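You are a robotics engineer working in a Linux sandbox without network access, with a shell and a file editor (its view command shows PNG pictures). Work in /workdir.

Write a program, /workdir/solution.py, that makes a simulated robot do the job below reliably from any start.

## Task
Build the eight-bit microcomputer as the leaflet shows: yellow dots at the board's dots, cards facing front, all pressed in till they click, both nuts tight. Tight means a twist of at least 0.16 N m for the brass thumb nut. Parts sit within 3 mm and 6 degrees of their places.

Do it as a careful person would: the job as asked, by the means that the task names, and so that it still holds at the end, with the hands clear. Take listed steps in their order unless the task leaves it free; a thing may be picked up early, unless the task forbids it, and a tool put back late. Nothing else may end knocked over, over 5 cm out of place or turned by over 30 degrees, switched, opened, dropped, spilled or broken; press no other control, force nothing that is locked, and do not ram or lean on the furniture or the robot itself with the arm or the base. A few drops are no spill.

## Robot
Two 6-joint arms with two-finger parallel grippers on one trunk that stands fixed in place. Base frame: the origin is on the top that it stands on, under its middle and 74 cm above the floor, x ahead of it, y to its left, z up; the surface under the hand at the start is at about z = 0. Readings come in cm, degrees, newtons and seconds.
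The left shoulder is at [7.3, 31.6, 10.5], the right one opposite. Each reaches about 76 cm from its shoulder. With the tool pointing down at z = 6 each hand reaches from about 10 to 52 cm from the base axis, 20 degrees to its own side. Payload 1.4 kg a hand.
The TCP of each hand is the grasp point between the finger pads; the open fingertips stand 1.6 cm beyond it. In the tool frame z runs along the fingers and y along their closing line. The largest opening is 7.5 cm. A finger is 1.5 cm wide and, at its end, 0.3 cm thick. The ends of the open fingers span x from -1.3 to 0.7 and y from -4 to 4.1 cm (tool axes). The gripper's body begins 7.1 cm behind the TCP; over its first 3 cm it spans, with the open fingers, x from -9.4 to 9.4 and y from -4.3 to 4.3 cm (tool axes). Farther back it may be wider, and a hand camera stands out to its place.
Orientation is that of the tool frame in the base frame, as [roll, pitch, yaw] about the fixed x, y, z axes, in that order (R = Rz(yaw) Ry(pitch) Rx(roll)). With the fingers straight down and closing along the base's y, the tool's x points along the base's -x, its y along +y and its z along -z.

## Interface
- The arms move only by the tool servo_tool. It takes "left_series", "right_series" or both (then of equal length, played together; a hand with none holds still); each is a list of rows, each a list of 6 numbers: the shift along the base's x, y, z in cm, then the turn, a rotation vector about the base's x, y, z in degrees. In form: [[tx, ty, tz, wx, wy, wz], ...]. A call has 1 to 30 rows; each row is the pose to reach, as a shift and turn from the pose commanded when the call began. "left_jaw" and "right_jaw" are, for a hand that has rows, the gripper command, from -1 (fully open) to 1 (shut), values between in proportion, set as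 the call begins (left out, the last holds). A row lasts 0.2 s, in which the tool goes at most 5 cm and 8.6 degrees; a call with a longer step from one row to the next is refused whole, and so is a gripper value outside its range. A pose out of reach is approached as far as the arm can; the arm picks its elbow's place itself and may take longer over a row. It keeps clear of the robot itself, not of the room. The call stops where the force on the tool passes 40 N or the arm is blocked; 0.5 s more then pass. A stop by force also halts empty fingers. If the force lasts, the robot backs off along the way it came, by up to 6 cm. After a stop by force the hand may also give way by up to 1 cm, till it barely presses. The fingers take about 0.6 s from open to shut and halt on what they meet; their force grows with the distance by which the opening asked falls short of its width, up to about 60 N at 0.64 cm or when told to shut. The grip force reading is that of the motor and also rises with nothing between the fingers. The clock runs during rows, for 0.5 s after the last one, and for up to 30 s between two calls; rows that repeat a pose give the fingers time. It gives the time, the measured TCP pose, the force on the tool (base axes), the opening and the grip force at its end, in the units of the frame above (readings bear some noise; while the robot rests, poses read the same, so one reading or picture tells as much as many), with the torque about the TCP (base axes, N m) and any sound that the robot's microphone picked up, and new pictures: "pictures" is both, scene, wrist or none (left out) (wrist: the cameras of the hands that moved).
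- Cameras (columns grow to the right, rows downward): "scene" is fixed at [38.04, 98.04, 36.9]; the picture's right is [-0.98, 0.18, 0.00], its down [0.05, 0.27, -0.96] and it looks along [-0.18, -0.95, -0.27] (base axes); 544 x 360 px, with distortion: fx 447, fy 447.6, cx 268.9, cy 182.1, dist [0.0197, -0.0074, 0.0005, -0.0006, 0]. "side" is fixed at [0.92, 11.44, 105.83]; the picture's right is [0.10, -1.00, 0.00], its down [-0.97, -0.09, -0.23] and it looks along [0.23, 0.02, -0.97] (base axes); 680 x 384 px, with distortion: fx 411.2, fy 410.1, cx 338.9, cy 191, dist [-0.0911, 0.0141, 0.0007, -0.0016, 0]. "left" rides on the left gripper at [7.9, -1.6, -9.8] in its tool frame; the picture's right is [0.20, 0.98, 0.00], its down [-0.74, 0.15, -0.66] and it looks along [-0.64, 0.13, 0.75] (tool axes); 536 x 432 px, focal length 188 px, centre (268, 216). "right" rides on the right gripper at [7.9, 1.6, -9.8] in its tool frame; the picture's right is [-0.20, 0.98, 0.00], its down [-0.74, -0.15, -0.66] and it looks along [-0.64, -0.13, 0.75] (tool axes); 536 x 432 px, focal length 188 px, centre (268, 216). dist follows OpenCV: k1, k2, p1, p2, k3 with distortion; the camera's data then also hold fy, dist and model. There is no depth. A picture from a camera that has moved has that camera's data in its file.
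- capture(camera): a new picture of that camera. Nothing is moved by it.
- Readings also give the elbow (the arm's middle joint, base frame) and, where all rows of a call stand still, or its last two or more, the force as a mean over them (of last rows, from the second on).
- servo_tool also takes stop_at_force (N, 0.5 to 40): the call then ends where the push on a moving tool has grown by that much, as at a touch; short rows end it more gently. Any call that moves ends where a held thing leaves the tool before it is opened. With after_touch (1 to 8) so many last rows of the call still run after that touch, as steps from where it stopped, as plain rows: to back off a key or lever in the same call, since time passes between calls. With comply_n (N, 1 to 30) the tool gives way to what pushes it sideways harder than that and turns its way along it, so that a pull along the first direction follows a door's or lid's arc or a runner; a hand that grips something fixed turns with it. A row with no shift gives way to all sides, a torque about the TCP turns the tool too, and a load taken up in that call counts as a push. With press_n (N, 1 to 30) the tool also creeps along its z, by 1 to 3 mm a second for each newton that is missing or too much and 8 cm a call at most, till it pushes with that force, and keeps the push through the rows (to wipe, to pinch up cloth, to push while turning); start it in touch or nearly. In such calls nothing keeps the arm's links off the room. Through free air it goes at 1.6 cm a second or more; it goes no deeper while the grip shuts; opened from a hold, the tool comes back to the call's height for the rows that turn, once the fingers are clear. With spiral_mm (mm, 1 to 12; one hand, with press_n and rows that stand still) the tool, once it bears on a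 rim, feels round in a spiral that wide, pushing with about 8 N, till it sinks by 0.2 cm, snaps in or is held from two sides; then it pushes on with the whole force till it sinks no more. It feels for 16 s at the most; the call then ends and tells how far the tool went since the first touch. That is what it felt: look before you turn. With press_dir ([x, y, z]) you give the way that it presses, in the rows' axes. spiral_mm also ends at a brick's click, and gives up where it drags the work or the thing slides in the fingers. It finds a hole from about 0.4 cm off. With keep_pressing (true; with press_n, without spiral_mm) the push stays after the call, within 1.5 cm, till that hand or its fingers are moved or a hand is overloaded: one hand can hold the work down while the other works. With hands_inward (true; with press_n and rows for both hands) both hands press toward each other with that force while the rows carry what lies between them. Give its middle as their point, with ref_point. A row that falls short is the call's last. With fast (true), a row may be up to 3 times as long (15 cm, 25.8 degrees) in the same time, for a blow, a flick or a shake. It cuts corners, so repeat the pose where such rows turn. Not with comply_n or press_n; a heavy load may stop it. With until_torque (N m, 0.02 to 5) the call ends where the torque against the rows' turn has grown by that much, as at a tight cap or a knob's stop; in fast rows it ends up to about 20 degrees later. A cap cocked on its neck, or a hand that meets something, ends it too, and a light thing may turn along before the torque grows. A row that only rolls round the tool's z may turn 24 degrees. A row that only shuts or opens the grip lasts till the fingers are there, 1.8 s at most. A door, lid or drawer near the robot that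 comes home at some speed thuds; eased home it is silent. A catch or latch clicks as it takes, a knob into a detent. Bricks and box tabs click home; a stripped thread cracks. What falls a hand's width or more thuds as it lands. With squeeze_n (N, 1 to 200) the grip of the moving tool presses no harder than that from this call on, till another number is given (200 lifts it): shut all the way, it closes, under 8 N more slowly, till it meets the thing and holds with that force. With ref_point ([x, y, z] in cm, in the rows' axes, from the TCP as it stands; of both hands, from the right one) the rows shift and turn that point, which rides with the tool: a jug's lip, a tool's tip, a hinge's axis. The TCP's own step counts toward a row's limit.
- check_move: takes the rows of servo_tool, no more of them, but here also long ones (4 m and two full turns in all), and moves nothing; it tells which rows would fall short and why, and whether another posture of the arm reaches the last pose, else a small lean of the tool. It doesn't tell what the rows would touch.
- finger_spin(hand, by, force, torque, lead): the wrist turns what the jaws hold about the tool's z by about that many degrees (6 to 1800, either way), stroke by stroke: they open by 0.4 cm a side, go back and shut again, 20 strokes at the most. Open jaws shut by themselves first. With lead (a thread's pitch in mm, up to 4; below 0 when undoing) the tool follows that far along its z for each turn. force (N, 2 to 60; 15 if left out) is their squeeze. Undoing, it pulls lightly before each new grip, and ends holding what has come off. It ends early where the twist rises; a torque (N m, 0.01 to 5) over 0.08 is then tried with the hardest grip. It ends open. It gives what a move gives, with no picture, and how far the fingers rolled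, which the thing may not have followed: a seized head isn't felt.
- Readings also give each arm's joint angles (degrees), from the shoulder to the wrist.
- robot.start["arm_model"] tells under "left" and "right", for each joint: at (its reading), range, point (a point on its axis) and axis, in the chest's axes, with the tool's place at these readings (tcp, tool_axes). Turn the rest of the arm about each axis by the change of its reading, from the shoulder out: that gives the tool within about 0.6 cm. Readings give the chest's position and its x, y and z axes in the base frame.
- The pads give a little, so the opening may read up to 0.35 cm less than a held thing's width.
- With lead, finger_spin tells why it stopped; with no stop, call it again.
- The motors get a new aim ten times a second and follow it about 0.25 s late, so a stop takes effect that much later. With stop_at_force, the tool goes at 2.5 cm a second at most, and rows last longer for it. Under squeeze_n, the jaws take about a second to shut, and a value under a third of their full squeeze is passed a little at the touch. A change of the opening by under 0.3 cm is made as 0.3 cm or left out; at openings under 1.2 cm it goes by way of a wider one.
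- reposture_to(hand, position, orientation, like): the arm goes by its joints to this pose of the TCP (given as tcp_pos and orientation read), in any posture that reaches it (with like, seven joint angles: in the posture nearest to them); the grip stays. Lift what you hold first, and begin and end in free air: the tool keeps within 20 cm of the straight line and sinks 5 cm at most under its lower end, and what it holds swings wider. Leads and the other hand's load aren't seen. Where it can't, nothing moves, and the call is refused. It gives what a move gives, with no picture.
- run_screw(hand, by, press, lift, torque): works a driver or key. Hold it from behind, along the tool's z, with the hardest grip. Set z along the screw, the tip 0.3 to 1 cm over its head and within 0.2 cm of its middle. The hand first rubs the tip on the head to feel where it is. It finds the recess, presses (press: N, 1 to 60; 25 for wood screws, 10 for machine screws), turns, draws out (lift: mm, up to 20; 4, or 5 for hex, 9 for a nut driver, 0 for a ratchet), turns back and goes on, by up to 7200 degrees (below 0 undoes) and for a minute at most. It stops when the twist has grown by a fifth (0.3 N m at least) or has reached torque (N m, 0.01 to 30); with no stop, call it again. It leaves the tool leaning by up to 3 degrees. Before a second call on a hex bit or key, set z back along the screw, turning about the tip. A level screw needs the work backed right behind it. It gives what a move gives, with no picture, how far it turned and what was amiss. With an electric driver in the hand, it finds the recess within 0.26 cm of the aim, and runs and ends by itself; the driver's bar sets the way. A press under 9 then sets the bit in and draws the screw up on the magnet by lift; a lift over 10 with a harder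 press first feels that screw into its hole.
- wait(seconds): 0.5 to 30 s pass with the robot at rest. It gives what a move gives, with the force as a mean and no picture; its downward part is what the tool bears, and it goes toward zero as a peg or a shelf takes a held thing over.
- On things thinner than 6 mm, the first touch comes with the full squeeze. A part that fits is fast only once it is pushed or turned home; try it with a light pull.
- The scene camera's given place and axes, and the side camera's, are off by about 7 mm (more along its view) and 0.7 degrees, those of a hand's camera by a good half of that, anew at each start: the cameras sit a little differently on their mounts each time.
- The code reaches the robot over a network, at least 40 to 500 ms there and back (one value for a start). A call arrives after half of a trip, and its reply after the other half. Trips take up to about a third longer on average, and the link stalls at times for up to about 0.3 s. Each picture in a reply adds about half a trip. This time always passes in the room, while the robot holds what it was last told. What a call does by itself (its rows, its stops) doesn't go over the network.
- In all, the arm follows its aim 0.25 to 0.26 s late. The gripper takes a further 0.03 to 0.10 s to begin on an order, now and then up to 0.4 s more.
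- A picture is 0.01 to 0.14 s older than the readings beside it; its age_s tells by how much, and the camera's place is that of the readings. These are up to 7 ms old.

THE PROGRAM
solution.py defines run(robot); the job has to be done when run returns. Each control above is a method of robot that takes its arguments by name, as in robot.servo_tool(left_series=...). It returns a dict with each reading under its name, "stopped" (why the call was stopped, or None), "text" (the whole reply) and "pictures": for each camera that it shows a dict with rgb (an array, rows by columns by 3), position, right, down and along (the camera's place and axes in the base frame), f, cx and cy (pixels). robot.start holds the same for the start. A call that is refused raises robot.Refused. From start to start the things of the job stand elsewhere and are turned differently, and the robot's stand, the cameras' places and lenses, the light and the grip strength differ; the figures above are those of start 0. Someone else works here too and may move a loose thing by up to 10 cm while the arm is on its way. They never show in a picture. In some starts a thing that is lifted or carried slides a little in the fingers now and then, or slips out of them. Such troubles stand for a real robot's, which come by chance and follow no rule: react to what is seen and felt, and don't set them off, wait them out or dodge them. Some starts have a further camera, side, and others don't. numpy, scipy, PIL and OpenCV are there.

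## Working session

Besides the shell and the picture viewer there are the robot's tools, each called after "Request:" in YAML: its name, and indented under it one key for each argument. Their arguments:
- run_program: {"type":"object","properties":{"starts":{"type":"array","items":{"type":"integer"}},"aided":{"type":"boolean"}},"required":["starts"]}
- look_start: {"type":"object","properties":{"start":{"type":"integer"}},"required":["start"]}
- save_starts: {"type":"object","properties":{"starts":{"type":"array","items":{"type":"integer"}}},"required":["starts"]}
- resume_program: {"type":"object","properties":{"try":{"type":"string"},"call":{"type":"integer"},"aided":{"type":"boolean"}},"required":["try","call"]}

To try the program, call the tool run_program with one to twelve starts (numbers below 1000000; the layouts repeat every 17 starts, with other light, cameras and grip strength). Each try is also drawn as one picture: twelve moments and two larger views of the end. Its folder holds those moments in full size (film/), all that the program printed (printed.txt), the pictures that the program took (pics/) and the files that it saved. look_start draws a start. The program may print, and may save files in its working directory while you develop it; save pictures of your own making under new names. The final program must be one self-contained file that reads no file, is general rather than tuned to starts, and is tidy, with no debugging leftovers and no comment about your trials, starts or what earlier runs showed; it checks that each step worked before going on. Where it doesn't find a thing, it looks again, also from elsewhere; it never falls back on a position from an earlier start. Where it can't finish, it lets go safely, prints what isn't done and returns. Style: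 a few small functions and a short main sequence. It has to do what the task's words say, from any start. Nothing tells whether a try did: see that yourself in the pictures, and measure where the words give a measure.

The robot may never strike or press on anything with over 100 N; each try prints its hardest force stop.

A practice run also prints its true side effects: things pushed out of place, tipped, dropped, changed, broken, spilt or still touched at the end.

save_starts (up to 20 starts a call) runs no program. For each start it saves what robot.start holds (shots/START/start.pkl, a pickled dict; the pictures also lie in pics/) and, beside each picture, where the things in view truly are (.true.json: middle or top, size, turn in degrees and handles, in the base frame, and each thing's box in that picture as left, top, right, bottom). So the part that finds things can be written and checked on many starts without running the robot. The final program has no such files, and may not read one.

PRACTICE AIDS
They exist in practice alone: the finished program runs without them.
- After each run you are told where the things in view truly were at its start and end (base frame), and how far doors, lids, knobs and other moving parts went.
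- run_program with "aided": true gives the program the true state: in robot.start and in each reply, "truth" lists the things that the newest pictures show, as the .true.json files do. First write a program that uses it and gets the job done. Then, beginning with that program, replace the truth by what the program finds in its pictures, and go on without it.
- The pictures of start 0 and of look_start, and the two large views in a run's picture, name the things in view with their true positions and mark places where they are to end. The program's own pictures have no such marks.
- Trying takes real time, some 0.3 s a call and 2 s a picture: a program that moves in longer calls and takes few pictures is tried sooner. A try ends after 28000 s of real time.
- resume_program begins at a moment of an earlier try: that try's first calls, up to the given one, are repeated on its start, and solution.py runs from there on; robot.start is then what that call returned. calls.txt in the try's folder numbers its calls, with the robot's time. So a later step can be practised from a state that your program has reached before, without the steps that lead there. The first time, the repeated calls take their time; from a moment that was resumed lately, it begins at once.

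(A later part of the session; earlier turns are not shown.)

```bash
cd /workdir && cat src/a_geo.py src/b_vision.py src/c_kit.py
```

```text
"""Builds the eight-bit microcomputer: seven chips, five cards, the hold-down bar and two nuts.

The arms' readings are too coarse for the fits, so each hand's camera matches solid models of the
kit to its pictures and steers the held part against the board in the same picture.
Lengths are in cm, angles in degrees, forces in N; poses are 4 x 4 matrices.
"""
from collections import Counter, namedtuple
from copy import copy

import cv2
import numpy as np
from numpy.linalg import inv, norm
from scipy.optimize import linear_sum_assignment
from scipy.spatial.transform import Rotation


class Setback(Exception):
    """A step did not work out."""


# ---------------------------------------------------------------- poses and solids

def pose(shift=(0, 0, 0), turn=(0, 0, 0)):
    T = np.eye(4)
    T[:3, :3] = cv2.Rodrigues(np.radians(np.array(turn, float)))[0]
    T[:3, 3] = shift
    return T


def flat(x, y, yaw=0, z=0):
    """A pose, or an array of poses, turned about the vertical."""
    x, y, c, s, z, one = np.broadcast_arrays(x, y, np.cos(np.radians(yaw)), np.sin(np.radians(yaw)), z, 1.0)
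    nil = 0 * one
    return np.stack([c, -s, nil, x, s, c, nil, y, nil, nil, one, z, nil, nil, nil, one], -1).reshape(*x.shape, 4, 4)


def up(height):
    return pose([0, 0, height])


def split(T):
    """Shift and rotation vector of a pose."""
    return np.r_[T[:3, 3], Rotation.from_matrix(T[:3, :3]).as_rotvec(degrees=True)]


def yaw_of(T):
    return np.degrees(np.arctan2(T[1, 0], T[0, 0]))


def apply(T, points):
    return np.asarray(points, float) @ T[:3, :3].T + T[:3, 3]


def unit(v):
    return v / (norm(v, axis=-1, keepdims=True) + 1e-9)


def grid(*axes):
    return np.stack(np.meshgrid(*axes, indexing="ij"), -1).reshape(-1, len(axes)).astype(float)


def steps(reach, step):
    return step * np.arange(-round(reach / step), round(reach / step) + 1)


def around(T, reach, step, turns=(0,)):
    """Poses beside T, within reach of it either way and turned about the vertical."""
    x, y, yaw = grid(steps(reach, step), steps(reach, step), turns).T
    return flat(T[0, 3] + x, T[1, 3] + y, yaw) @ flat(-T[0, 3], -T[1, 3]) @ T


def prism(ring, low, high, colour):
    """A convex solid: its lower ring of corners, its upper one and its colour."""
    return np.c_[ring, np.full(len(ring), low)], np.c_[ring, np.full(len(ring), high)], colour


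def box(x, y, length, width, low, high, colour=(0, 0, 0)):
    ring = np.array([[-1, -1], [1, -1], [1, 1], [-1, 1]]) * [length / 2, width / 2]
    return prism(ring + [x, y], low, high, colour)


def disc(x, y, radius, low, high, colour, sides=10, twist=0):
    angle = np.radians(np.arange(sides) * 360 / sides + twist)
    ring = np.c_[np.cos(angle), np.sin(angle)] * radius * (1 + 3.3 / sides ** 2)
    return prism(ring + [x, y], low, high, colour)


def moved(solids, T):
    return [(apply(T, low), apply(T, high), colour) for low, high, colour in solids]


# ---------------------------------------------------------------- matching models to pictures

FOCAL, CENTRE, FREE_ROWS = 187.5, np.array([268.0, 216.0]), 262
TABLE, SHADE = (115, 135, 155), 0.7
SILVER = (155, 145, 137)  # mirrors the room, so it may look lighter or darker than what is beside it
NARROW = (3, 2, 2, 1.5, 1, 1)
WIDE = (8, 6, 4, 4, 3) + NARROW
WIDEST = (14, 12, 10) + WIDE


def pixels(points):
    return points[..., :2] / np.maximum(points[..., 2:], 0.5) * FOCAL + CENTRE


def sample(image, uv):
    return cv2.remap(image, uv.astype(np.float32), None, cv2.INTER_LINEAR, borderMode=cv2.BORDER_REPLICATE)


class Model:
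    """Convex solids with points along their edges, among other solids that hide them or lie behind."""

    def __init__(self, solids, step, others=()):
        planes, self.first, rows, self.own = [], [], [], len(solids)
        solids = [*solids, *others]
        for k, (low, high, _) in enumerate(solids):
            low2, high2 = np.roll(low, -1, 0), np.roll(high, -1, 0)
            top = unit(np.cross(low[1] - low[0], low[2] - low[1]))
            side = unit(np.cross(low2 - low, high - low))
            self.first.append(len(planes))
            planes += [np.r_[n, n @ p] for n, p in zip([top, -top, *side], [high[0], low[0], *low])]
            for i in range(len(low) if k < self.own else 0):
                for a, b, *faces in ((high[i], high2[i], top, side[i]), (low[i], low2[i], -top, side[i]),
                                     (low[i], high[i], side[i - 1], side[i])):
                    count = max(1, int(norm(b - a) / step)) if norm(b - a) > 0.06 else 0
                    rows += [np.r_[a + (b - a) * (j + 1) / (count + 1), unit(b - a), faces[0], faces[1], k]
                             for j in range(count)]
        rows = np.array(rows)
        self.points, self.tangents, self.face1, self.face2 = np.split(rows[:, :12], 4, 1)
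        self.owner, self.planes = rows[:, 12].astype(int), np.array(planes)
        self.colours = np.array([colour for _, _, colour in solids], float)

    def cast(self, eye, rays):
        """The solid that each ray meets first, and how far along it."""
        slope = rays @ self.planes[:, :3].T
        slope[np.abs(slope) < 1e-9] = 1e-9
        t = (self.planes[:, 3] - self.planes[:, :3] @ eye) / slope
        near = np.maximum.reduceat(np.where(slope < 0, t, -1e9), self.first, 1)
        far = np.minimum.reduceat(np.where(slope > 0, t, 1e9), self.first, 1)
        near[(near > far) | (near < 0)] = np.inf
        return near.argmin(1), near.min(1)

    def edges(self, T, hidden):
        """The edge points in view, the way outward at each, and the step in colour across it."""
        eye, seen = inv(T)[:3, 3], apply(T, self.points)
        rays, uv = self.points - eye, pixels(seen)
        front1, front2 = (self.face1 * rays).sum(1) < 0, (self.face2 * rays).sum(1) < 0
        fold = front1 & front2 & (self.face1[:, 2] > 0.9)
        i = np.flatnonzero(((front1 != front2) | fold) & (seen[:, 2] > 3) & (np.abs(uv - CENTRE) < CENTRE - 3).all(1)
                           & (sample(hidden, uv[None])[0] == 0))
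        out = unit(np.cross(rays[i], self.tangents[i]))
        out *= np.sign((out * (self.face2[i] + np.where(fold[i, None], -1, 1) * self.face1[i])).sum(1))[:, None]
        pixel = out * seen[i, 2:] / FOCAL
        inner, depth = self.cast(eye, rays[i] - 0.1 * pixel)
        outer, behind = self.cast(eye, rays[i] + 0.7 * pixel)
        own = self.colours[self.owner[i]] * np.where(front1[i] & (self.face1[i, 2] > 0.9), 1, SHADE)[:, None]
        beyond = np.where(np.isfinite(behind)[:, None], self.colours[outer], TABLE)
        step = own - np.where(fold[i, None], SHADE * own, beyond)
        shiny = (self.colours[self.owner[i]] == SILVER).all(1) | (beyond == SILVER).all(1)
        keep = (inner == self.owner[i]) & np.isfinite(depth) & (behind > 0.97) & ((norm(step, axis=1) > 25) | shiny)
        return self.points[i[keep]], out[keep], (unit(step) * ~shiny[:, None])[keep]


def nearest_edges(image, T, points, out, step, reach):
    """Where the picture shows each edge point, the edge's normal there, and how plain it is."""
    seen = apply(T, points)
    uv = pixels(seen)
    across = unit(np.cross(seen, np.cross(out @ T[:3, :3].T, seen)))
    along = unit(pixels(seen + 0.01 * np.cross(unit(seen), across)) - uv)
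    normal = along[:, ::-1] * [1, -1]
    normal *= np.sign((normal * (pixels(seen + 0.01 * across) - uv)).sum(1))[:, None]
    s = np.arange(-2 * reach - 2, 2 * reach + 2.1, 0.5)
    line = uv[:, None] + s[None, :, None] * normal[:, None]
    profile = sum(sample(image, line + k * along[:, None]) for k in (-1, 0, 1)) / 3
    change = (profile[:, :-2] - profile[:, 2:]) * 140 / (40 + profile.mean((1, 2)))[:, None, None]
    slope = np.where(step.any(1)[:, None], (change * step[:, None]).sum(2), norm(change, axis=2) - 2)
    slope, s = (slope[:, :-2] + 2 * slope[:, 1:-1] + slope[:, 2:]) / 4, s[2:-2]
    peak = (slope[:, 1:-1] >= slope[:, :-2]) & (slope[:, 1:-1] > slope[:, 2:])
    score = peak * np.sqrt(np.clip(slope[:, 1:-1], 0, 60)) * np.exp(-0.5 * (s[1:-1] / reach) ** 2)
    best = score.argmax(1) + 1
    left, middle, right = (slope[np.arange(len(best)), best + k] for k in (-1, 0, 1))
    shift = s[best] + 0.25 * np.clip((left - right) / np.minimum(left - 2 * middle + right, -1e-6), -1, 1)
    return uv + shift[:, None] * normal, normal, np.clip((middle - 4) / 16, 0, 1) * (score.max(1) > 0)


def track(image, hidden, model, start, slack, reaches, pivot=np.eye(4)):
    """The model's pose before the camera and the share of its edges that fit.

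    It may leave start by about slack: shifts and turns in the axes of pivot, a frame on the model.
    """
    T, prior = start, np.diag(1 / np.array(slack, float) ** 2)
    for k, reach in enumerate(reaches):
        if k in (0, len(reaches) // 2, len(reaches) - 1):
            points, out, step = model.edges(T, hidden)
            if len(points) < 12:
                return start, 0
        uv, normal, plain = nearest_edges(image, T, points, out, step, reach)
        for _ in range(4):
            seen = apply(T, points)
            miss = ((uv - pixels(seen)) * normal).sum(1)
            weight = plain / (1 + (miss / (0.45 * reach)) ** 2) ** 2
            pull = np.c_[normal, -(normal * seen[:, :2]).sum(1) / seen[:, 2]] * FOCAL / seen[:, 2:] @ (T @ pivot)[:3, :3]
            J = np.c_[pull, np.radians(np.cross(apply(inv(pivot), points), pull))]
            change = np.linalg.solve(J.T @ (J * weight[:, None]) + prior,
                                     J.T @ (weight * miss) - prior @ split(inv(start @ pivot) @ T @ pivot))
            T = T @ pivot @ pose(change[:3], change[3:]) @ inv(pivot)
    return T, weight.mean()


def tones(colours):
    """Red and blue against green, and brightness, as logarithms."""
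    return np.log(np.asarray(colours, np.float32) + 12) @ np.float32([[1, 0, 1 / 3], [-1, -1, 1 / 3], [0, 1, 1 / 3]])


def yellow(image):
    tone = tones(image)
    return np.uint8((tone[..., 1] < -0.55) & (tone[..., 0] > -0.2))


def swatches(solids, grain, ground=None):
    """Points on the solids' tops, grouped by colour, and on the ground around them, grouped by side.

    Gives the points, their tones, their shares in each group and the groups' weights.
    """
    solids = [solid for solid in solids if np.ptp(solid[0][:, :2], axis=0).min() > 1.5 * grain]
    model, half = Model(solids, 99), np.abs(np.vstack([low for low, _, _ in solids])).max(0)[:2]
    middle = solids[0][1][0, 2] / 2
    xy = grid(*(grain * np.arange(-n, n + 1) for n in (half + middle + 3.2 * grain) // grain))
    solid, depth = model.cast(np.array([0, 0, 999]), np.c_[xy, np.full(len(xy), -999)])
    hit, beyond = np.isfinite(depth), np.c_[xy - half, -xy - half]
    points = np.c_[xy, np.where(hit, 999 * (1 - depth), middle)]
    colours = np.where(hit[:, None], model.colours[solid], ground or 0)
    inner = [hit & (colours == colour).all(1) for colour in np.unique(colours[hit], axis=0)]
    outer = [(beyond[:, k] > middle + grain) & ((beyond > 0).sum(1) == 1) for k in range(4 if ground else 0)]
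    groups = [np.random.default_rng(0).permutation(np.flatnonzero(group))[:2 + int(group.sum() ** 0.5)] for group in inner + outer]
    weights = np.array([1 / len(inner)] * len(inner) + [0.2] * len(outer))
    order, sizes = np.concatenate(groups), np.array([len(group) for group in groups])
    return points[order], tones(colours[order]), np.repeat(np.diag(1 / sizes), sizes, 0), weights / weights.sum()


def likeness(image, hidden, sample_set, poses):
    """How well the picture's colours agree with swatches at each of these poses before the camera, up to 1."""
    points, wanted, shares, weights = sample_set
    picture, scores = np.dstack([tones(image), 1 - np.float32(hidden)]), [[]]
    picture[[0, -1], :, 3] = picture[:, [0, -1], 3] = 0
    shiny = norm(wanted - tones(SILVER), axis=1) < 0.001
    spread = np.float32(np.c_[0.06 + 0.3 * np.abs(wanted[:, :2] - [0.07, -0.09]), 0.3 + 0.4 * shiny])
    for T in np.split(np.float32(poses), range(3000, len(poses), 3000)) if len(poses) else []:
        found = sample(picture, pixels(points.astype(np.float32) @ T[:, :3, :3].transpose(0, 2, 1) + T[:, None, :3, 3]))
        miss, seen = found[..., :3] - wanted, found[..., 3]
        miss[..., 2] -= 0.7 * ((miss[..., 2] * seen).sum(1) / (seen.sum(1) + 1e-3))[:, None]
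        agreement = seen / (1 + ((miss / spread) ** 2).sum(2) / 3) ** 2 + 0.2 * (1 - seen)
        scores.append(np.exp(np.log(0.02 + agreement @ shares) @ weights))
    return np.concatenate(scores)


def promising(scores, marks, count, apart):
    """The indices of the best scores, no two of which have their marks within that distance."""
    scores, chosen = scores.copy(), []
    while len(chosen) < count and scores.max(initial=0) > 0:
        chosen.append(scores.argmax())
        scores[norm(marks - marks[chosen[-1]], axis=1) < apart] = 0
    return chosen
# ---------------------------------------------------------------- the kit, as the leaflet shows it

GREEN, BLACK, IVORY, YELLOW = (44, 83, 51), (50, 45, 40), (165, 152, 127), (207, 180, 70)
STEEL, BRASS, GOLD, WOOD = (135, 133, 130), (125, 90, 30), (170, 130, 65), (115, 80, 52)
BEIGE, FINGER = (178, 163, 146), (55, 52, 50)
PCB_TOP, SOCKET_TOP, SLOT_TOP, SHOULDER, STUD_TOP = 1.4, 1.83, 2.6, 8.0, 9.8
SLOT_X, POST_Y, TRAY_FLOOR, RACK_FLOOR = -6.2, 8.2, 0.4, 0.8
# name, colour, the body's length, width and top; the socket's x, y, length, width and contact row
CHIPS = [("processor", (202, 187, 159), 5.2, 1.44, 0.8, 5.8, 6.2, 5.35, 2.05, 0.762),
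         ("first memory chip", BLACK, 3.7, 1.42, 0.8, 3.0, 2.2, 3.83, 2.05, 0.762),
         ("second memory chip", BLACK, 3.7, 1.42, 0.8, 8.8, 2.2, 3.83, 2.05, 0.762),
         ("window chip", (122, 114, 112), 3.7, 1.42, 0.8, 3.0, -1.8, 3.83, 2.05, 0.762),
         ("timer", (111, 65, 100), 3.17, 1.42, 0.8, 8.8, -1.8, 3.32, 2.05, 0.762),
         ("clock", SILVER, 2.0, 1.27, 0.9, 3.0, -6.0, 2.06, 1.33, 0.381),
         ("relay", (43, 66, 120), 2.0, 1.5, 1.9, 8.8, -6.0, 2.06, 1.57, 0.508)]
# name, colour, the slot's y
CARDS = [("red card", (110, 40, 36), 5.2), ("yellow card", (160, 122, 31), 2.6), ("blue card", (44, 57, 90), 0),
         ("white card", (150, 135, 120), -2.6), ("black card", (41, 37, 34), -5.2)]
# How far the mouth of its seat lies above a part's place, how far it sinks in under what light push,
# its play, and a spot beside the mouth (with its height) on which it can be set to learn how it sits in the hand.
Seating = namedtuple("Seating", "depth entry nudge play rest")
SEATING = {"chip": Seating(0.36, 0.18, 7, 0.13, (0.5, 0, 0)), "card": Seating(0.8, 0.3, 10, 0.22, (1.2, 0, 0)),
           "bar": Seating(1.8, 0.5, 2, 0.22, (0.6, 0, 0)), "nut": Seating(0.8, 0.3, 2, 0.2, (0, 2.8, -0.8))}
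TIGHT = 0.42
FINGERTIP = np.array([0.07, 0, 1.66])


def hold(height, yaw, tilt, back=0):
    """The tool in a part's frame: fingertips at that height, tilted about their closing line."""
    lift = 0.3 * abs(np.sin(np.radians(tilt)))
    return flat(0, 0, yaw, height + lift) @ pose([-back, 0, 0], [0, 180 + tilt, 0]) @ pose(-FINGERTIP)


class Thing:
    """Something with a shape, whose pose is kept relative to its host: a stand, a hand or the table."""

    def __init__(self, name, solids, colour, step=0.3):
        self.name, self.solids, self.colour, self.step = name, solids, colour, step
        self.model, self.looks = Model(solids, step), {}
        self.host = self.local = None
        corners = [np.vstack(solid[:2]) for solid in solids]
        self.lows, self.highs = np.array([c.min(0) for c in corners]), np.array([c.max(0) for c in corners])

    @property
    def pose(self):
        return self.local if self.host is None else self.host.pose @ self.local

    def put(self, T, host=None):
        self.host, self.local = host, T if host is None else inv(host.pose) @ T

    def likeness(self, image, hidden, poses, ground=TABLE, grain=None):
        if (ground, grain) not in self.looks:
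            self.looks[ground, grain] = swatches(self.solids, grain or 2 * self.step, ground)
        return likeness(image, hidden, self.looks[ground, grain], poses)

    def distance(self, points):
        local = apply(inv(self.pose), points)[:, None]
        return np.maximum(self.lows - local, local - self.highs).max(2).min(1)


class Part(Thing):
    """A thing to be fitted: its seat on the board, how it goes in and how it is held."""

    def __init__(self, name, kind, solids, seat, width, height, yaws, turns=(0,)):
        super().__init__(name, solids, solids[0][2], {"chip": 0.1, "card": 0.2}.get(kind, 0.16))
        self.kind, self.seat, self.width, self.height, self.yaws, self.turns = kind, seat, width, height, yaws, turns
        self.depth, self.entry, self.nudge, self.play, self.rest = SEATING[kind]
        self.top, self.mark = self.highs[:, 2].max(), solids[1][1].mean(0)
        self.source, self.landings, self.tries, self.done = None, 0, Counter(), False

    def slack(self, rise):
        """How freely a fit may shift and turn it while it lies at rest."""
        return 0.5, 0.5, rise, 0.1, 0.1, 0.01 if self.kind == "nut" else 4

    def pads(self):
        """While it is held: an upright frame on the part, at the fingertips, with y along their closing line."""
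        tips = inv(self.local) @ pose(FINGERTIP)
        return flat(*tips[:2, 3], np.degrees(np.arctan2(-tips[0, 1], tips[1, 1])), self.height)


class Rack(Thing):
    """The block in which the cards stand, in any order. They hide most of it, so their colours count too."""

    def __init__(self, cards):
        super().__init__("rack", [box(0, 0, 11.2, 21.2, 0, 1.6, WOOD)], WOOD)
        self.cards, self.home = cards, None
        self.slots = flat(0, steps(8.4, 4.2), 0, RACK_FLOOR) @ pose(turn=[2.3, 0, 0])

    def tabs(self, image, hidden, poses):
        """The likeness of each card that is still to be taken, in each slot, at each pose of the rack."""
        places = (poses @ self.slots[:, None]).reshape(-1, 4, 4)
        return np.reshape([card.likeness(image, hidden, places, None) for card in self.cards if card.host in (None, self)],
                          (-1, len(self.slots), len(poses)))

    def likeness(self, image, hidden, poses, *_):
        tabs = self.tabs(image, hidden, poses).max(1)
        return (super().likeness(image, hidden, poses) ** 3 * tabs.prod(0)) ** (1 / (3 + len(tabs)))


def make_board():
    solids = [box(0, 0, 25.6, 19.2, 1.14, 1.18, STEEL), box(0, 0, 24.55, 18.35, 1.18, PCB_TOP, GREEN)]
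    solids += [box(SLOT_X, y, 7.65, 1.21, PCB_TOP, SLOT_TOP, IVORY) for _, _, y in CARDS]
    for *_, x, y, length, width, row in CHIPS:
        solids += [box(x, y, length, width, PCB_TOP, SOCKET_TOP, BLACK),
                   disc(x - length / 2 - 0.51, y, 0.255, PCB_TOP, PCB_TOP + 0.01, YELLOW, 8)]
        solids += [box(x, y + s * row, length - 0.31, 0.38, SOCKET_TOP, SOCKET_TOP + 0.01, GOLD) for s in (-1, 1)]
    for y in (POST_Y, -POST_Y):
        solids += [disc(SLOT_X, y, 0.42, PCB_TOP, SHOULDER, BRASS, 6, 30),
                   disc(SLOT_X, y, 0.2, SHOULDER, STUD_TOP, STEEL, 8)]
    return Thing("board", solids, GREEN)


def make_tray():
    solids = [box(0, 0, 17.8, 25.8, 0, TRAY_FLOOR, BEIGE)]
    for s in (-1, 1):
        solids += [box(s * 8.75, 0, 0.3, 25.8, TRAY_FLOOR, 0.95, BEIGE), box(0, s * 12.75, 17.2, 0.3, TRAY_FLOOR, 0.95, BEIGE)]
    return Thing("tray", solids, BEIGE)


def make_parts():
    """The parts in the leaflet's order. A part's frame stands at the middle of its underside."""
    parts = []
    for name, colour, length, width, top, x, y, *_ in CHIPS:
        solids = [box(0, 0, length, width, 0.4, top, colour), disc(0.33 - length / 2, 0, 0.25, top, top + 0.01, YELLOW)]
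        if name in ("processor", "timer"):
            solids.append(box(-0.2, 0, 1, 0.95, top, top + 0.03, GOLD))
        parts.append(Part(name, "chip", solids, flat(x, y, 0, SOCKET_TOP - 0.36), length,
                          max(0.42, top - 0.9), (90, -90)))
    for name, colour, y in CARDS:
        solids = [box(0, 0, 9.2, 0.16, 0.8, 6.1, colour), box(0, 0, 4.2, 0.8, 5.2, 6.2, colour),
                  box(0, 0, 6.4, 0.16, 0, 0.8, GOLD)]
        parts.append(Part(name, "card", solids, flat(SLOT_X, y, 0, SLOT_TOP - 0.8), 0.8, 4.9, (0, 180)))
    solids = [box(0, 0, 1.8, 18.6, 0, 1, SILVER)] + [disc(0, y, 0.28, 1, 1.01, BLACK) for y in (POST_Y, -POST_Y)]
    parts.append(Part("bar", "bar", solids, flat(SLOT_X, 0, 0, SHOULDER), 1.8, 0.3, (90, -90), (0, 180)))
    for name, y in (("back nut", POST_Y), ("front nut", -POST_Y)):
        solids = [disc(0, 0, 1.17, 0.5, 1.3, (155, 112, 36), 16), disc(0, 0, 0.22, 1.3, 1.31, BLACK, 8)]
        parts.append(Part(name, "nut", solids, flat(SLOT_X, y, 0, SHOULDER + 1), 2.34, 0.45, range(0, 360, 30), range(0, 360, 15)))
    return parts
```

```bash
cd /workdir && cat src/d_arm.py src/e_bench.py
```

```text
# ---------------------------------------------------------------- the arms

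SHOULDERS = {"left": np.array([6, 30, 10.5]), "right": np.array([6, -30, 10.5])}
MOUNTS = {"left": pose([7.9, -1.6, -9.8], [-34.37, -27.97, 74.67]),
          "right": pose([7.9, 1.6, -9.8], [-29.58, -36.22, 96.78])}
LINKS = np.array([[2, 0, 0], [0, 0, 26.4], [-6, 0, 24.5], [0, 0, 7.4], [0, 0, 0], [4.4, 16.63, 0]])
AXES, FLANGE = np.eye(3)[[2, 1, 1, 1, 0, 1]], pose(turn=[-90, 0, 0])
LOWEST, HIGHEST = np.array([-140, -88, 22, -88, 15, -118]), np.array([140, 118, 175, 88, 165, 118])
# How far a joint trails its command by friction, either way, and by weight; its stiffness in N cm a degree.
FRICTION, DROOP = np.array([0.48, 1.35, 0.85, 0.7, 0.65, 0.8]), np.array([0, 0, -0.5, -0.15, 0, 0])
STIFFNESS = np.radians([8000, 8000, 8000, 1000, 1000, 1000])


def chain(side, q):
    """The frames of the six joints and of the tool."""
    frames = [pose(SHOULDERS[side])]
    for axis, link, angle in zip(AXES, LINKS, q):
        frames.append(frames[-1] @ pose(turn=axis * angle) @ pose(link))
    return frames[:6] + [frames[6] @ FLANGE]


def joints_for(side, T):
    """The joint angles for tool poses."""
    wrist = T[..., :3, :] @ [-4.4, 0, -16.63, 1] - SHOULDERS[side]
    swing = np.arctan2(wrist[..., 1], wrist[..., 0])
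    back = Rotation.from_rotvec(-swing.reshape(-1, 1) * AXES[0]).as_matrix().reshape(*swing.shape, 3, 3)
    M = back @ T[..., :3, :3] @ FLANGE[:3, :3].T
    pitch = np.arctan2(-M[..., 0, 1], -M[..., 2, 1]) + np.pi
    r, z = norm(wrist[..., :2], axis=-1) - 2 - 7.4 * np.sin(pitch), wrist[..., 2] - 7.4 * np.cos(pitch)
    upper, fore = 26.4, np.hypot(6, 24.5)
    bend = np.arccos(np.clip((r * r + z * z - upper ** 2 - fore ** 2) / (2 * upper * fore), -1, 1))
    shoulder = np.arctan2(r, z) - np.arctan2(fore * np.sin(bend), upper + fore * np.cos(bend))
    elbow = bend + np.arctan2(6, 24.5)
    return np.degrees(np.stack([swing, shoulder, elbow, pitch - shoulder - elbow, np.arccos(np.clip(M[..., 1, 1], -1, 1)),
                                np.arctan2(M[..., 1, 0], -M[..., 1, 2])], -1))


def room(q):
    """How far joint angles stay inside their limits."""
    return (np.minimum(q - LOWEST, HIGHEST - q) / [1, 1, 2, 1, 1, 1]).min(-1)


def levers(side, q, point):
    """Each joint's torque for a downward unit force at a point of the tool."""
    *joints, tool = chain(side, q)
    return np.array([-np.cross(T[:3, :3] @ axis, apply(tool, point) - T[:3, 3])[2] for T, axis in zip(joints, AXES)])


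def fingers(gap, bulk=0.0):
    def ring(s, x0, x1, y0, y1, z):
        return np.array([[x, s * (gap / 2 + y), z] for x, y in ((x0, y0), (x1, y0), (x1, y1), (x0, y1))])[::s]
    return [(ring(s, -4.5, 0.61 + bulk / 5, 0.18, 1.31 + bulk, -3), ring(s, -0.56, 0.71, -0.02, 0.2, 1.48), FINGER)
            for s in (1, -1)]


class Arm:
    """One arm with its camera. Its pose is what the readings tell, set right by the errors learnt so far."""

    def __init__(self, robot, side, errors):
        self.robot, self.side, self.mount = robot, side, MOUNTS[side]
        self.errors, self.bias = errors, np.zeros(6)
        self.held, self.clicks, self.gain = None, 0, np.float32(1)
        self.note(robot.start)
        self.aim = self.read

    def note(self, reply):
        T = pose(reply[self.side + "_tcp_pos"])
        T[:3, :3] = Rotation.from_euler("xyz", reply[self.side + "_orientation"], degrees=True).as_matrix()
        self.read, self.gap = joints_for(self.side, T), reply[self.side + "_finger_gap"]
        self.twist = reply[self.side + "_wrist_torque"][2]
        heard = reply["text"].partition("heard:")[2]
        self.clicks += ("snap" in heard or "click" in heard) - ("pop" in heard)

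    def skew(self, q, errors):
        """True joint angles less their readings: offsets, and sag under the hand's weight."""
        return errors[:6] + np.r_[0, errors[6:], 0] * levers(self.side, q, [-4.4, 0, -13]) / 30

    @property
    def pose(self):
        return self.tool_at(self.read)

    @property
    def camera(self):
        return self.pose @ self.mount

    def tool_at(self, q):
        return chain(self.side, q + self.skew(q, self.errors))[-1]

    def solve(self, T):
        """The joint readings at which the tool truly has this pose."""
        q = joints_for(self.side, T)
        return q - self.skew(q - self.skew(q, self.errors), self.errors)

    def strain(self, T, lift):
        """What it costs to work at these tool poses and lift from them; endless where it can't be done."""
        spare = np.minimum(*(room(joints_for(self.side, up(z) @ T) - self.errors[:6]) for z in (0, lift)))
        return np.where(spare > 3, np.maximum(10 - spare, 0) ** 2 * 0.6, np.inf)

    def series(self, aims):
        """The rows that take the command on through these joint readings."""
        now, *poses = (chain(self.side, q)[-1] for q in [self.aim, *aims])
        return {self.side + "_series": [np.r_[T[:3, 3] - now[:3, 3], split(T @ inv(now))[3:]].tolist() for T in poses]}

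    def can_reach(self, q):
        """Whether the arm is clear of the robot's own body at these joint readings."""
        return "no clear posture" not in self.robot.check_move(**self.series(np.linspace(self.aim, q, 7)[1:]))["text"]

    def play(self, aims, **options):
        """Commands these joint readings, one to a row."""
        aims = np.clip(aims, LOWEST + 0.3, HIGHEST - 0.3)
        for batch in np.split(aims, range(24, len(aims), 24)):
            reply = self.robot.servo_tool(**self.series(batch), **options)
            self.aim = batch[-1]
            self.note(reply)
            if reply["stopped"]:
                self.aim = self.read
                if "until_torque" in options and "torque" in reply["stopped"]:
                    return
                raise Setback("the %s arm was %s" % (self.side, reply["stopped"]))
            if self.held and self.gap < self.held.width - 0.4:
                raise Setback("the %s slipped out" % self.held.name)

    def resync(self):
        """Makes the commanded pose known again; for free air only."""
        T = chain(self.side, self.read)[-1]
        self.aim, self.bias = self.read, np.zeros(6)
        self.note(self.robot.reposture_to(hand=self.side, position=T[:3, 3].tolist(), orientation=Rotation.from_matrix(
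            T[:3, :3]).as_euler("xyz", degrees=True).tolist()))

    def between(self, a, b, pace):
        A, B = chain(self.side, a)[-1], chain(self.side, b)[-1]
        count = int(max(norm(B[:3, 3] - A[:3, 3]) * 1.2 / pace, np.abs(b - a).max() / pace / 1.5,
                        norm(split(B @ inv(A))[3:]) / pace / 1.5)) + 1
        return list(np.linspace(a, b, count + 1)[1:])

    def follow(self, path, pace=3, **options):
        """Moves through joint readings, with the command ahead of each joint by its friction."""
        last, lead, aims = self.read, self.aim - self.read - DROOP, [self.aim]
        for goal in path:
            for q in self.between(last, goal, pace):
                lead = np.clip(lead + 10 * (q - last), -FRICTION, FRICTION)
                aims += self.between(aims[-1], q + DROOP + lead, 3.6)
                last = q
        self.play(aims[1:] + aims[-1:], **options)

    def go(self, T, pace=1.5, **options):
        """Moves the tool along a straight line."""
        start = self.pose
        step = split(inv(start) @ T)
        count = int(max(norm(step[:3]), norm(step[3:]) / 3) / pace) + 1
        self.follow([self.solve(start @ pose(step[:3] * k / count, step[3:] * k / count))
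                     for k in range(1, count + 1)], pace, **options)

    def downward(self, T):
        return self.solve(up(-0.5) @ T) - self.solve(up(0.5) @ T)

    def settle(self, T, point, within):
        """Brings a point of the tool exactly to its place at T, by short run-ups from above."""
        goal, down = self.solve(T), self.downward(T)
        way = np.where(down < 0, -1, 1)
        for attempt in range(10):
            miss = apply(self.pose, point) - apply(T, point)
            if attempt and norm(miss * [1, 1, 0.4]) < within * (1 + attempt / 10) and norm(split(inv(T) @ self.pose)[3:]) < 1:
                break
            if attempt:
                self.bias = np.clip(self.bias + (goal - self.read) / min(attempt, 2), -3, 3)
            end = goal + DROOP + way * FRICTION + self.bias
            back = end - way * (2 * FRICTION + 0.7) - 0.3 * down
            self.play(self.between(self.aim, back, 2) + list(np.linspace(back, end, 5)) + [end])

    def lower(self, depth):
        """Goes on straight down from a settled pose; what it meets is pressed only lightly."""
        end = self.aim + self.solve(up(-depth) @ self.pose) - self.read
        self.play(list(np.linspace(self.aim, end, int(depth / 0.25) + 2)[1:]) + [end])

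    def push(self, force, point=FINGERTIP):
        """Presses straight down on what the tool touches, with nothing to the sides; 0 lets the arm go slack."""
        torque = force * levers(self.side, self.read, point)
        end = self.read + DROOP + torque / STIFFNESS + (force > 0) * np.clip(self.downward(self.pose) * 5, -1, 1) * FRICTION
        self.play(self.between(self.aim, end, 0.7) + [end])

    def jaws(self, gap, squeeze=200):
        self.play([self.aim] * (7 if gap == 0 else 4), squeeze_n=squeeze, **{self.side + "_jaw": 1 - min(gap, 7.5) / 3.75})

    def snap(self):
        self.image = self.robot.capture(camera=self.side)["pictures"][self.side]["rgb"] * self.gain

    def hidden(self, solids=()):
        """The pixels that the hand, and these solids in its frame, cover."""
        mask = np.zeros((432, 536), np.uint8)
        mask[FREE_ROWS:] = 1
        for low, high, _ in moved(fingers(self.gap, 0.5) + list(solids), inv(self.mount)):
            cv2.fillConvexPoly(mask, cv2.convexHull(pixels(np.vstack([low, high])).round().astype(np.int32)), 1)
        return cv2.dilate(mask, np.ones((5, 5), np.uint8))

    def calibrate(self, views):
        """Learns the camera's colour cast from the blue table, and its seat from where it shows the fingers."""
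        colours = np.array([view.image[:FREE_ROWS:3, ::3] for view in views]).reshape(-1, 3)
        blueness = (colours[:, 2] + 20) / (colours[:, 0] + 20)
        self.gain = np.float32(TABLE / np.median(colours[blueness > np.percentile(blueness, 75)], 0))
        image = np.mean([view.image for view in views], 0) * self.gain
        model, nothing = Model(fingers(self.gap), 0.15), np.zeros(image.shape[:2], np.uint8)
        fits = [track(image, nothing, model, inv(self.mount) @ flat(x, y), (0.3, 0.3, 0.3, 0.05, 0.05, 0.05), WIDE)
                for x, y in grid(steps(0.6, 0.6), steps(0.6, 0.6))]
        self.mount = inv(max(fits, key=lambda fit: fit[1])[0])
        for view in views:
            view.image, view.mount = view.image * self.gain, self.mount

    def lowest(self):
        """The height of the fingertips' lowest corner."""
        return apply(self.pose, grid([-0.56, 0.71], [-self.gap / 2, self.gap / 2], FINGERTIP[2:]))[:, 2].min()


# ---------------------------------------------------------------- the bench: where things are, and ways between them

HAND = np.vstack([grid(np.linspace(-9.4, 9.4, 9), np.linspace(-4.3, 4.3, 5), [-7.1, -10]),
                  grid([-9.4, -4.4, 1], [-6, 6], [-11, -15]), grid([10.5], [-3, 3], [-9, -12])])
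PARKED = {"left": np.array([45, -3, 93, 80, 90, 0.0]), "right": np.array([-45, -3, 93, 80, 90, 0.0])}
CLEAR, FAINT = 0.28, {"chip": 0.11, "nut": 0.11, "bar": 0.16}
Fit = namedtuple("Fit", "worth quality pose")


def best(fits):
    return max(fits, key=lambda fit: fit.worth, default=Fit(0, 0, None))


class Bench:
    """The arms and the things of the job."""

    def __init__(self, robot):
        # A Kalman filter's state: ten errors of each arm, then x, y and yaw of each stand.
        self.state = np.zeros(29)
        self.spread = np.diag(np.array(([2.5] * 6 + [1, 1, 3, 3]) * 2 + [30] * 9) ** 2.0)
        self.arms = [Arm(robot, side, self.state[10 * k:10 * k + 10]) for k, side in enumerate(SHOULDERS)]
        self.board, self.tray, self.parts = make_board(), make_tray(), make_parts()
        self.rack = Rack([part for part in self.parts if part.kind == "card"])
        self.stands = [self.board, self.tray, self.rack]

    def learn(self, arm, stand, seen):
        """Refines an arm's errors from a stand, which lies flat on the table, as its camera saw it."""
        a, s = 10 * (arm.side == "right") + np.arange(10), 20 + 3 * self.stands.index(stand) + np.arange(3)

        def miss(state):
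            tool = chain(arm.side, arm.read + arm.skew(arm.read, state[a]))[-1]
            return split(inv(tool) @ flat(*state[s]) @ inv(arm.mount @ seen))

        T = arm.camera @ seen
        self.spread[s, s] += [0.003, 0.003, 0.02]
        for _ in range(2):
            J = np.zeros((6, 29))
            for k in np.r_[a, s]:
                J[:, k] = (miss(self.state + 0.01 * np.eye(29)[k]) - miss(self.state)) / 0.01
            total = J @ self.spread @ J.T + np.diag([0.2, 0.2, 0.2, 0.6, 0.6, 0.6]) ** 2
            error = miss(self.state)
            if error @ inv(total) @ error < 40 and self.spread[s[0], s[0]] < 100:
                break
            self.state[s], self.spread[s], self.spread[:, s] = [*T[:2, 3], yaw_of(T)], 0, 0
            self.spread[s, s] = 99
        else:
            return
        gain = self.spread @ J.T @ inv(total)
        self.state -= gain @ error
        self.spread -= gain @ J @ self.spread

    def known(self):
        return [thing for thing in self.stands + self.parts if thing.local is not None]

    def distance(self, points, skip=()):
        """How far points are from the robot's post and shoulders and from all known things but these."""
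        shoulders = [np.maximum(norm(points[:, :2] - at[:2], axis=1) - 4.5, points[:, 2] - 15) for at in SHOULDERS.values()]
        things = [thing.distance(points) for thing in self.known() if thing not in skip]
        return np.min([norm(points[:, :2], axis=1) - 2] + shoulders + things, 0)

    def scene(self, thing, T):
        """The model of a thing at T with the parts on it, among the other things."""
        own, others = list(thing.solids), []
        for other in self.known():
            if other.host is thing:
                own += moved(other.solids, other.local)
            elif other is not thing and norm(other.pose[:3, 3] - T[:3, 3]) < 22:
                others += moved(other.solids, inv(T) @ other.pose)
        return Model(own, thing.step, others)

    def sight(self, arm, thing, places, slack, tries=1, ground=TABLE, reaches=WIDE, pivot=np.eye(4)):
        """Fits of a thing to the arm's picture, from those of the places where its colours agree best."""
        hidden = arm.hidden(moved(arm.held.solids, arm.held.local) if arm.held not in (None, thing) else [])
        poses, fits = inv(arm.camera) @ places, []
        ends = np.hstack([places[:, :2] @ [*corner, 1] for corner in (thing.lows.min(0), thing.highs.max(0))])
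        for k in promising(thing.likeness(arm.image, hidden, poses, ground), ends, tries, 5 * thing.step):
            T, quality = track(arm.image, hidden, self.scene(thing, places[k]), poses[k], slack, reaches, pivot)
            fits.append(Fit(thing.likeness(arm.image, hidden, T[None], ground)[0] * quality ** 0.5, quality, arm.camera @ T))
        return fits

    def see_stand(self, arm, stand, reach=0):
        """Fits a stand to the arm's picture. With reach, it may be that far off, and the arm's errors are learnt."""
        slack, pivot = np.array([0.4, 0.4, 0.3, 0.7, 0.7, 1]) * (4 if reach else 1), inv(stand.pose) @ pose(arm.pose[:3, 3])
        fits = self.sight(arm, stand, stand.pose[None], slack, pivot=pivot)
        for far, tries in ((reach, 3), (2.5 * reach, 8)) if reach else ():
            fits += self.sight(arm, stand, around(stand.pose, far, 0.6, steps(1.5 * far, 4)), slack, tries, reaches=WIDEST, pivot=pivot)
            if best(fits).quality > CLEAR:
                break
        fit = best(fits)
        if fit.quality < 0.22:
            return False
        seen = inv(arm.camera) @ fit.pose
        if reach and fit.quality > CLEAR:
            self.learn(arm, stand, seen)
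        stand.put(arm.camera @ seen)
        return True

    def see_part(self, arm, part, reach=0, rise=0.003):
        """Fits a part at rest to the arm's picture. It may be off by reach, and by rise in its height."""
        slack, ground = part.slack(rise), part.host.colour if part.host else TABLE
        turns = [0] if part.kind == "nut" else steps(5 + 5 * reach, 2 if part.kind == "bar" else 5)
        if reach and part.kind == "chip":
            turns = np.r_[turns, turns + 180]
        fits = self.sight(arm, part, part.pose[None], slack, 1, ground, NARROW)
        fits += self.sight(arm, part, around(part.pose, reach or 0.45, 0.15, turns), slack, 3, ground, NARROW)
        if part.kind != "bar":
            marked = cv2.dilate(yellow(arm.image), np.ones((9, 9), np.uint8))
            fits = [fit for fit in fits if sample(marked, pixels(apply(inv(arm.camera) @ fit.pose, [[part.mark]])))]
        fit = best(fits)
        if fit.worth > FAINT[part.kind]:
            part.put(fit.pose, part.host)
        return fit.worth > FAINT[part.kind]

    def see_held(self, arm):
        """Fits the held part where it may have slid between the pads. A card, seen edge-on, tells nothing."""
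        part, slack = arm.held, (0.3, 0.02, 0.003, 0.03, 2, 0.3)
        if part.kind != "card":
            pads = part.pads()
            slides = part.pose @ pads @ flat(steps(1, 0.1), 0) @ inv(pads)
            stays, moves = (best(self.sight(arm, part, places, slack, 2, None, NARROW, pads)) for places in (part.pose[None], slides))
            fit = moves if moves.worth > 1.15 * stays.worth else stays
            if fit.quality > 0.15:
                part.put(fit.pose, arm)

    def clearance(self, arm, q, gap, skip=()):
        """How far the hand, and what it holds, would stay from everything else at these joint readings."""
        tool = arm.tool_at(q)
        tips = [low + (high - low) * k for low, high, _ in fingers(gap) for k in (-0.5, 0, 0.35, 0.7, 1)]
        load = [apply(arm.held.local, arm.held.model.points[::5])] if arm.held else []
        points = apply(tool, np.vstack([HAND] + tips + load))
        before_leaflet = (52 + 0.5 * points[:, 2] - points[:, 0])[points[:, 2] > 3]
        return min(points[:, 2].min(), points[:len(HAND), 2].min() - 3, before_leaflet.min(),
                   self.distance(points, [arm.held, *skip]).min())

    def rise(self, arm, q, level):
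        """A way straight up till the lowest point is at that level, leaning the hand where the wrist ends."""
        tool = arm.tool_at(q)
        foot = (tool @ arm.held.local)[:3, 3] if arm.held else apply(tool, FINGERTIP)
        axis, path, lean = apply(flat(0, 0, q[0]), [0, 1, 0]), [q], 0
        for height in np.linspace(0, level - foot[2], int(max(level - foot[2], 0) / 1.5) + 2)[1:] * (level > foot[2]):
            for lean in sorted(np.arange(-60, 61, 2), key=lambda a: abs(a - lean)):
                q = arm.solve(up(height) @ pose(foot, axis * lean) @ pose(-foot) @ tool)
                if room(q) > 1.5:
                    path.append(q)
                    break
        return path

    def make_way(self, arm=None):
        """Parks every arm but this one."""
        for other in self.arms:
            if other is not arm and np.abs(other.read - PARKED[other.side]).max() > 8:
                other.follow(self.way(other, PARKED[other.side]))

    def travel(self, arm, goal):
        self.make_way(arm)
        arm.follow(self.way(arm, goal))

    def way(self, arm, goal):
        """The lowest way to joint readings that is clear."""
        ways = []
        enough = min(1.5, *(self.clearance(arm, q, arm.gap) - 0.3 for q in (arm.read, goal)))
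        for level in (0, 4, 6.5, 9.5, 12, 15, 19):
            out, home = self.rise(arm, arm.read, level), self.rise(arm, goal, level)[::-1]
            path = out[1:] + arm.between(out[-1], home[0], 2) + home[1:]
            ways.append((min(self.clearance(arm, q, arm.gap) for q in path), path))
            if ways[-1][0] >= enough:
                break
        clear, path = max(ways, key=lambda way: way[0])
        if clear < min(enough, 0.3):
            raise Setback("no clear way for the %s arm" % arm.side)
        return path
```

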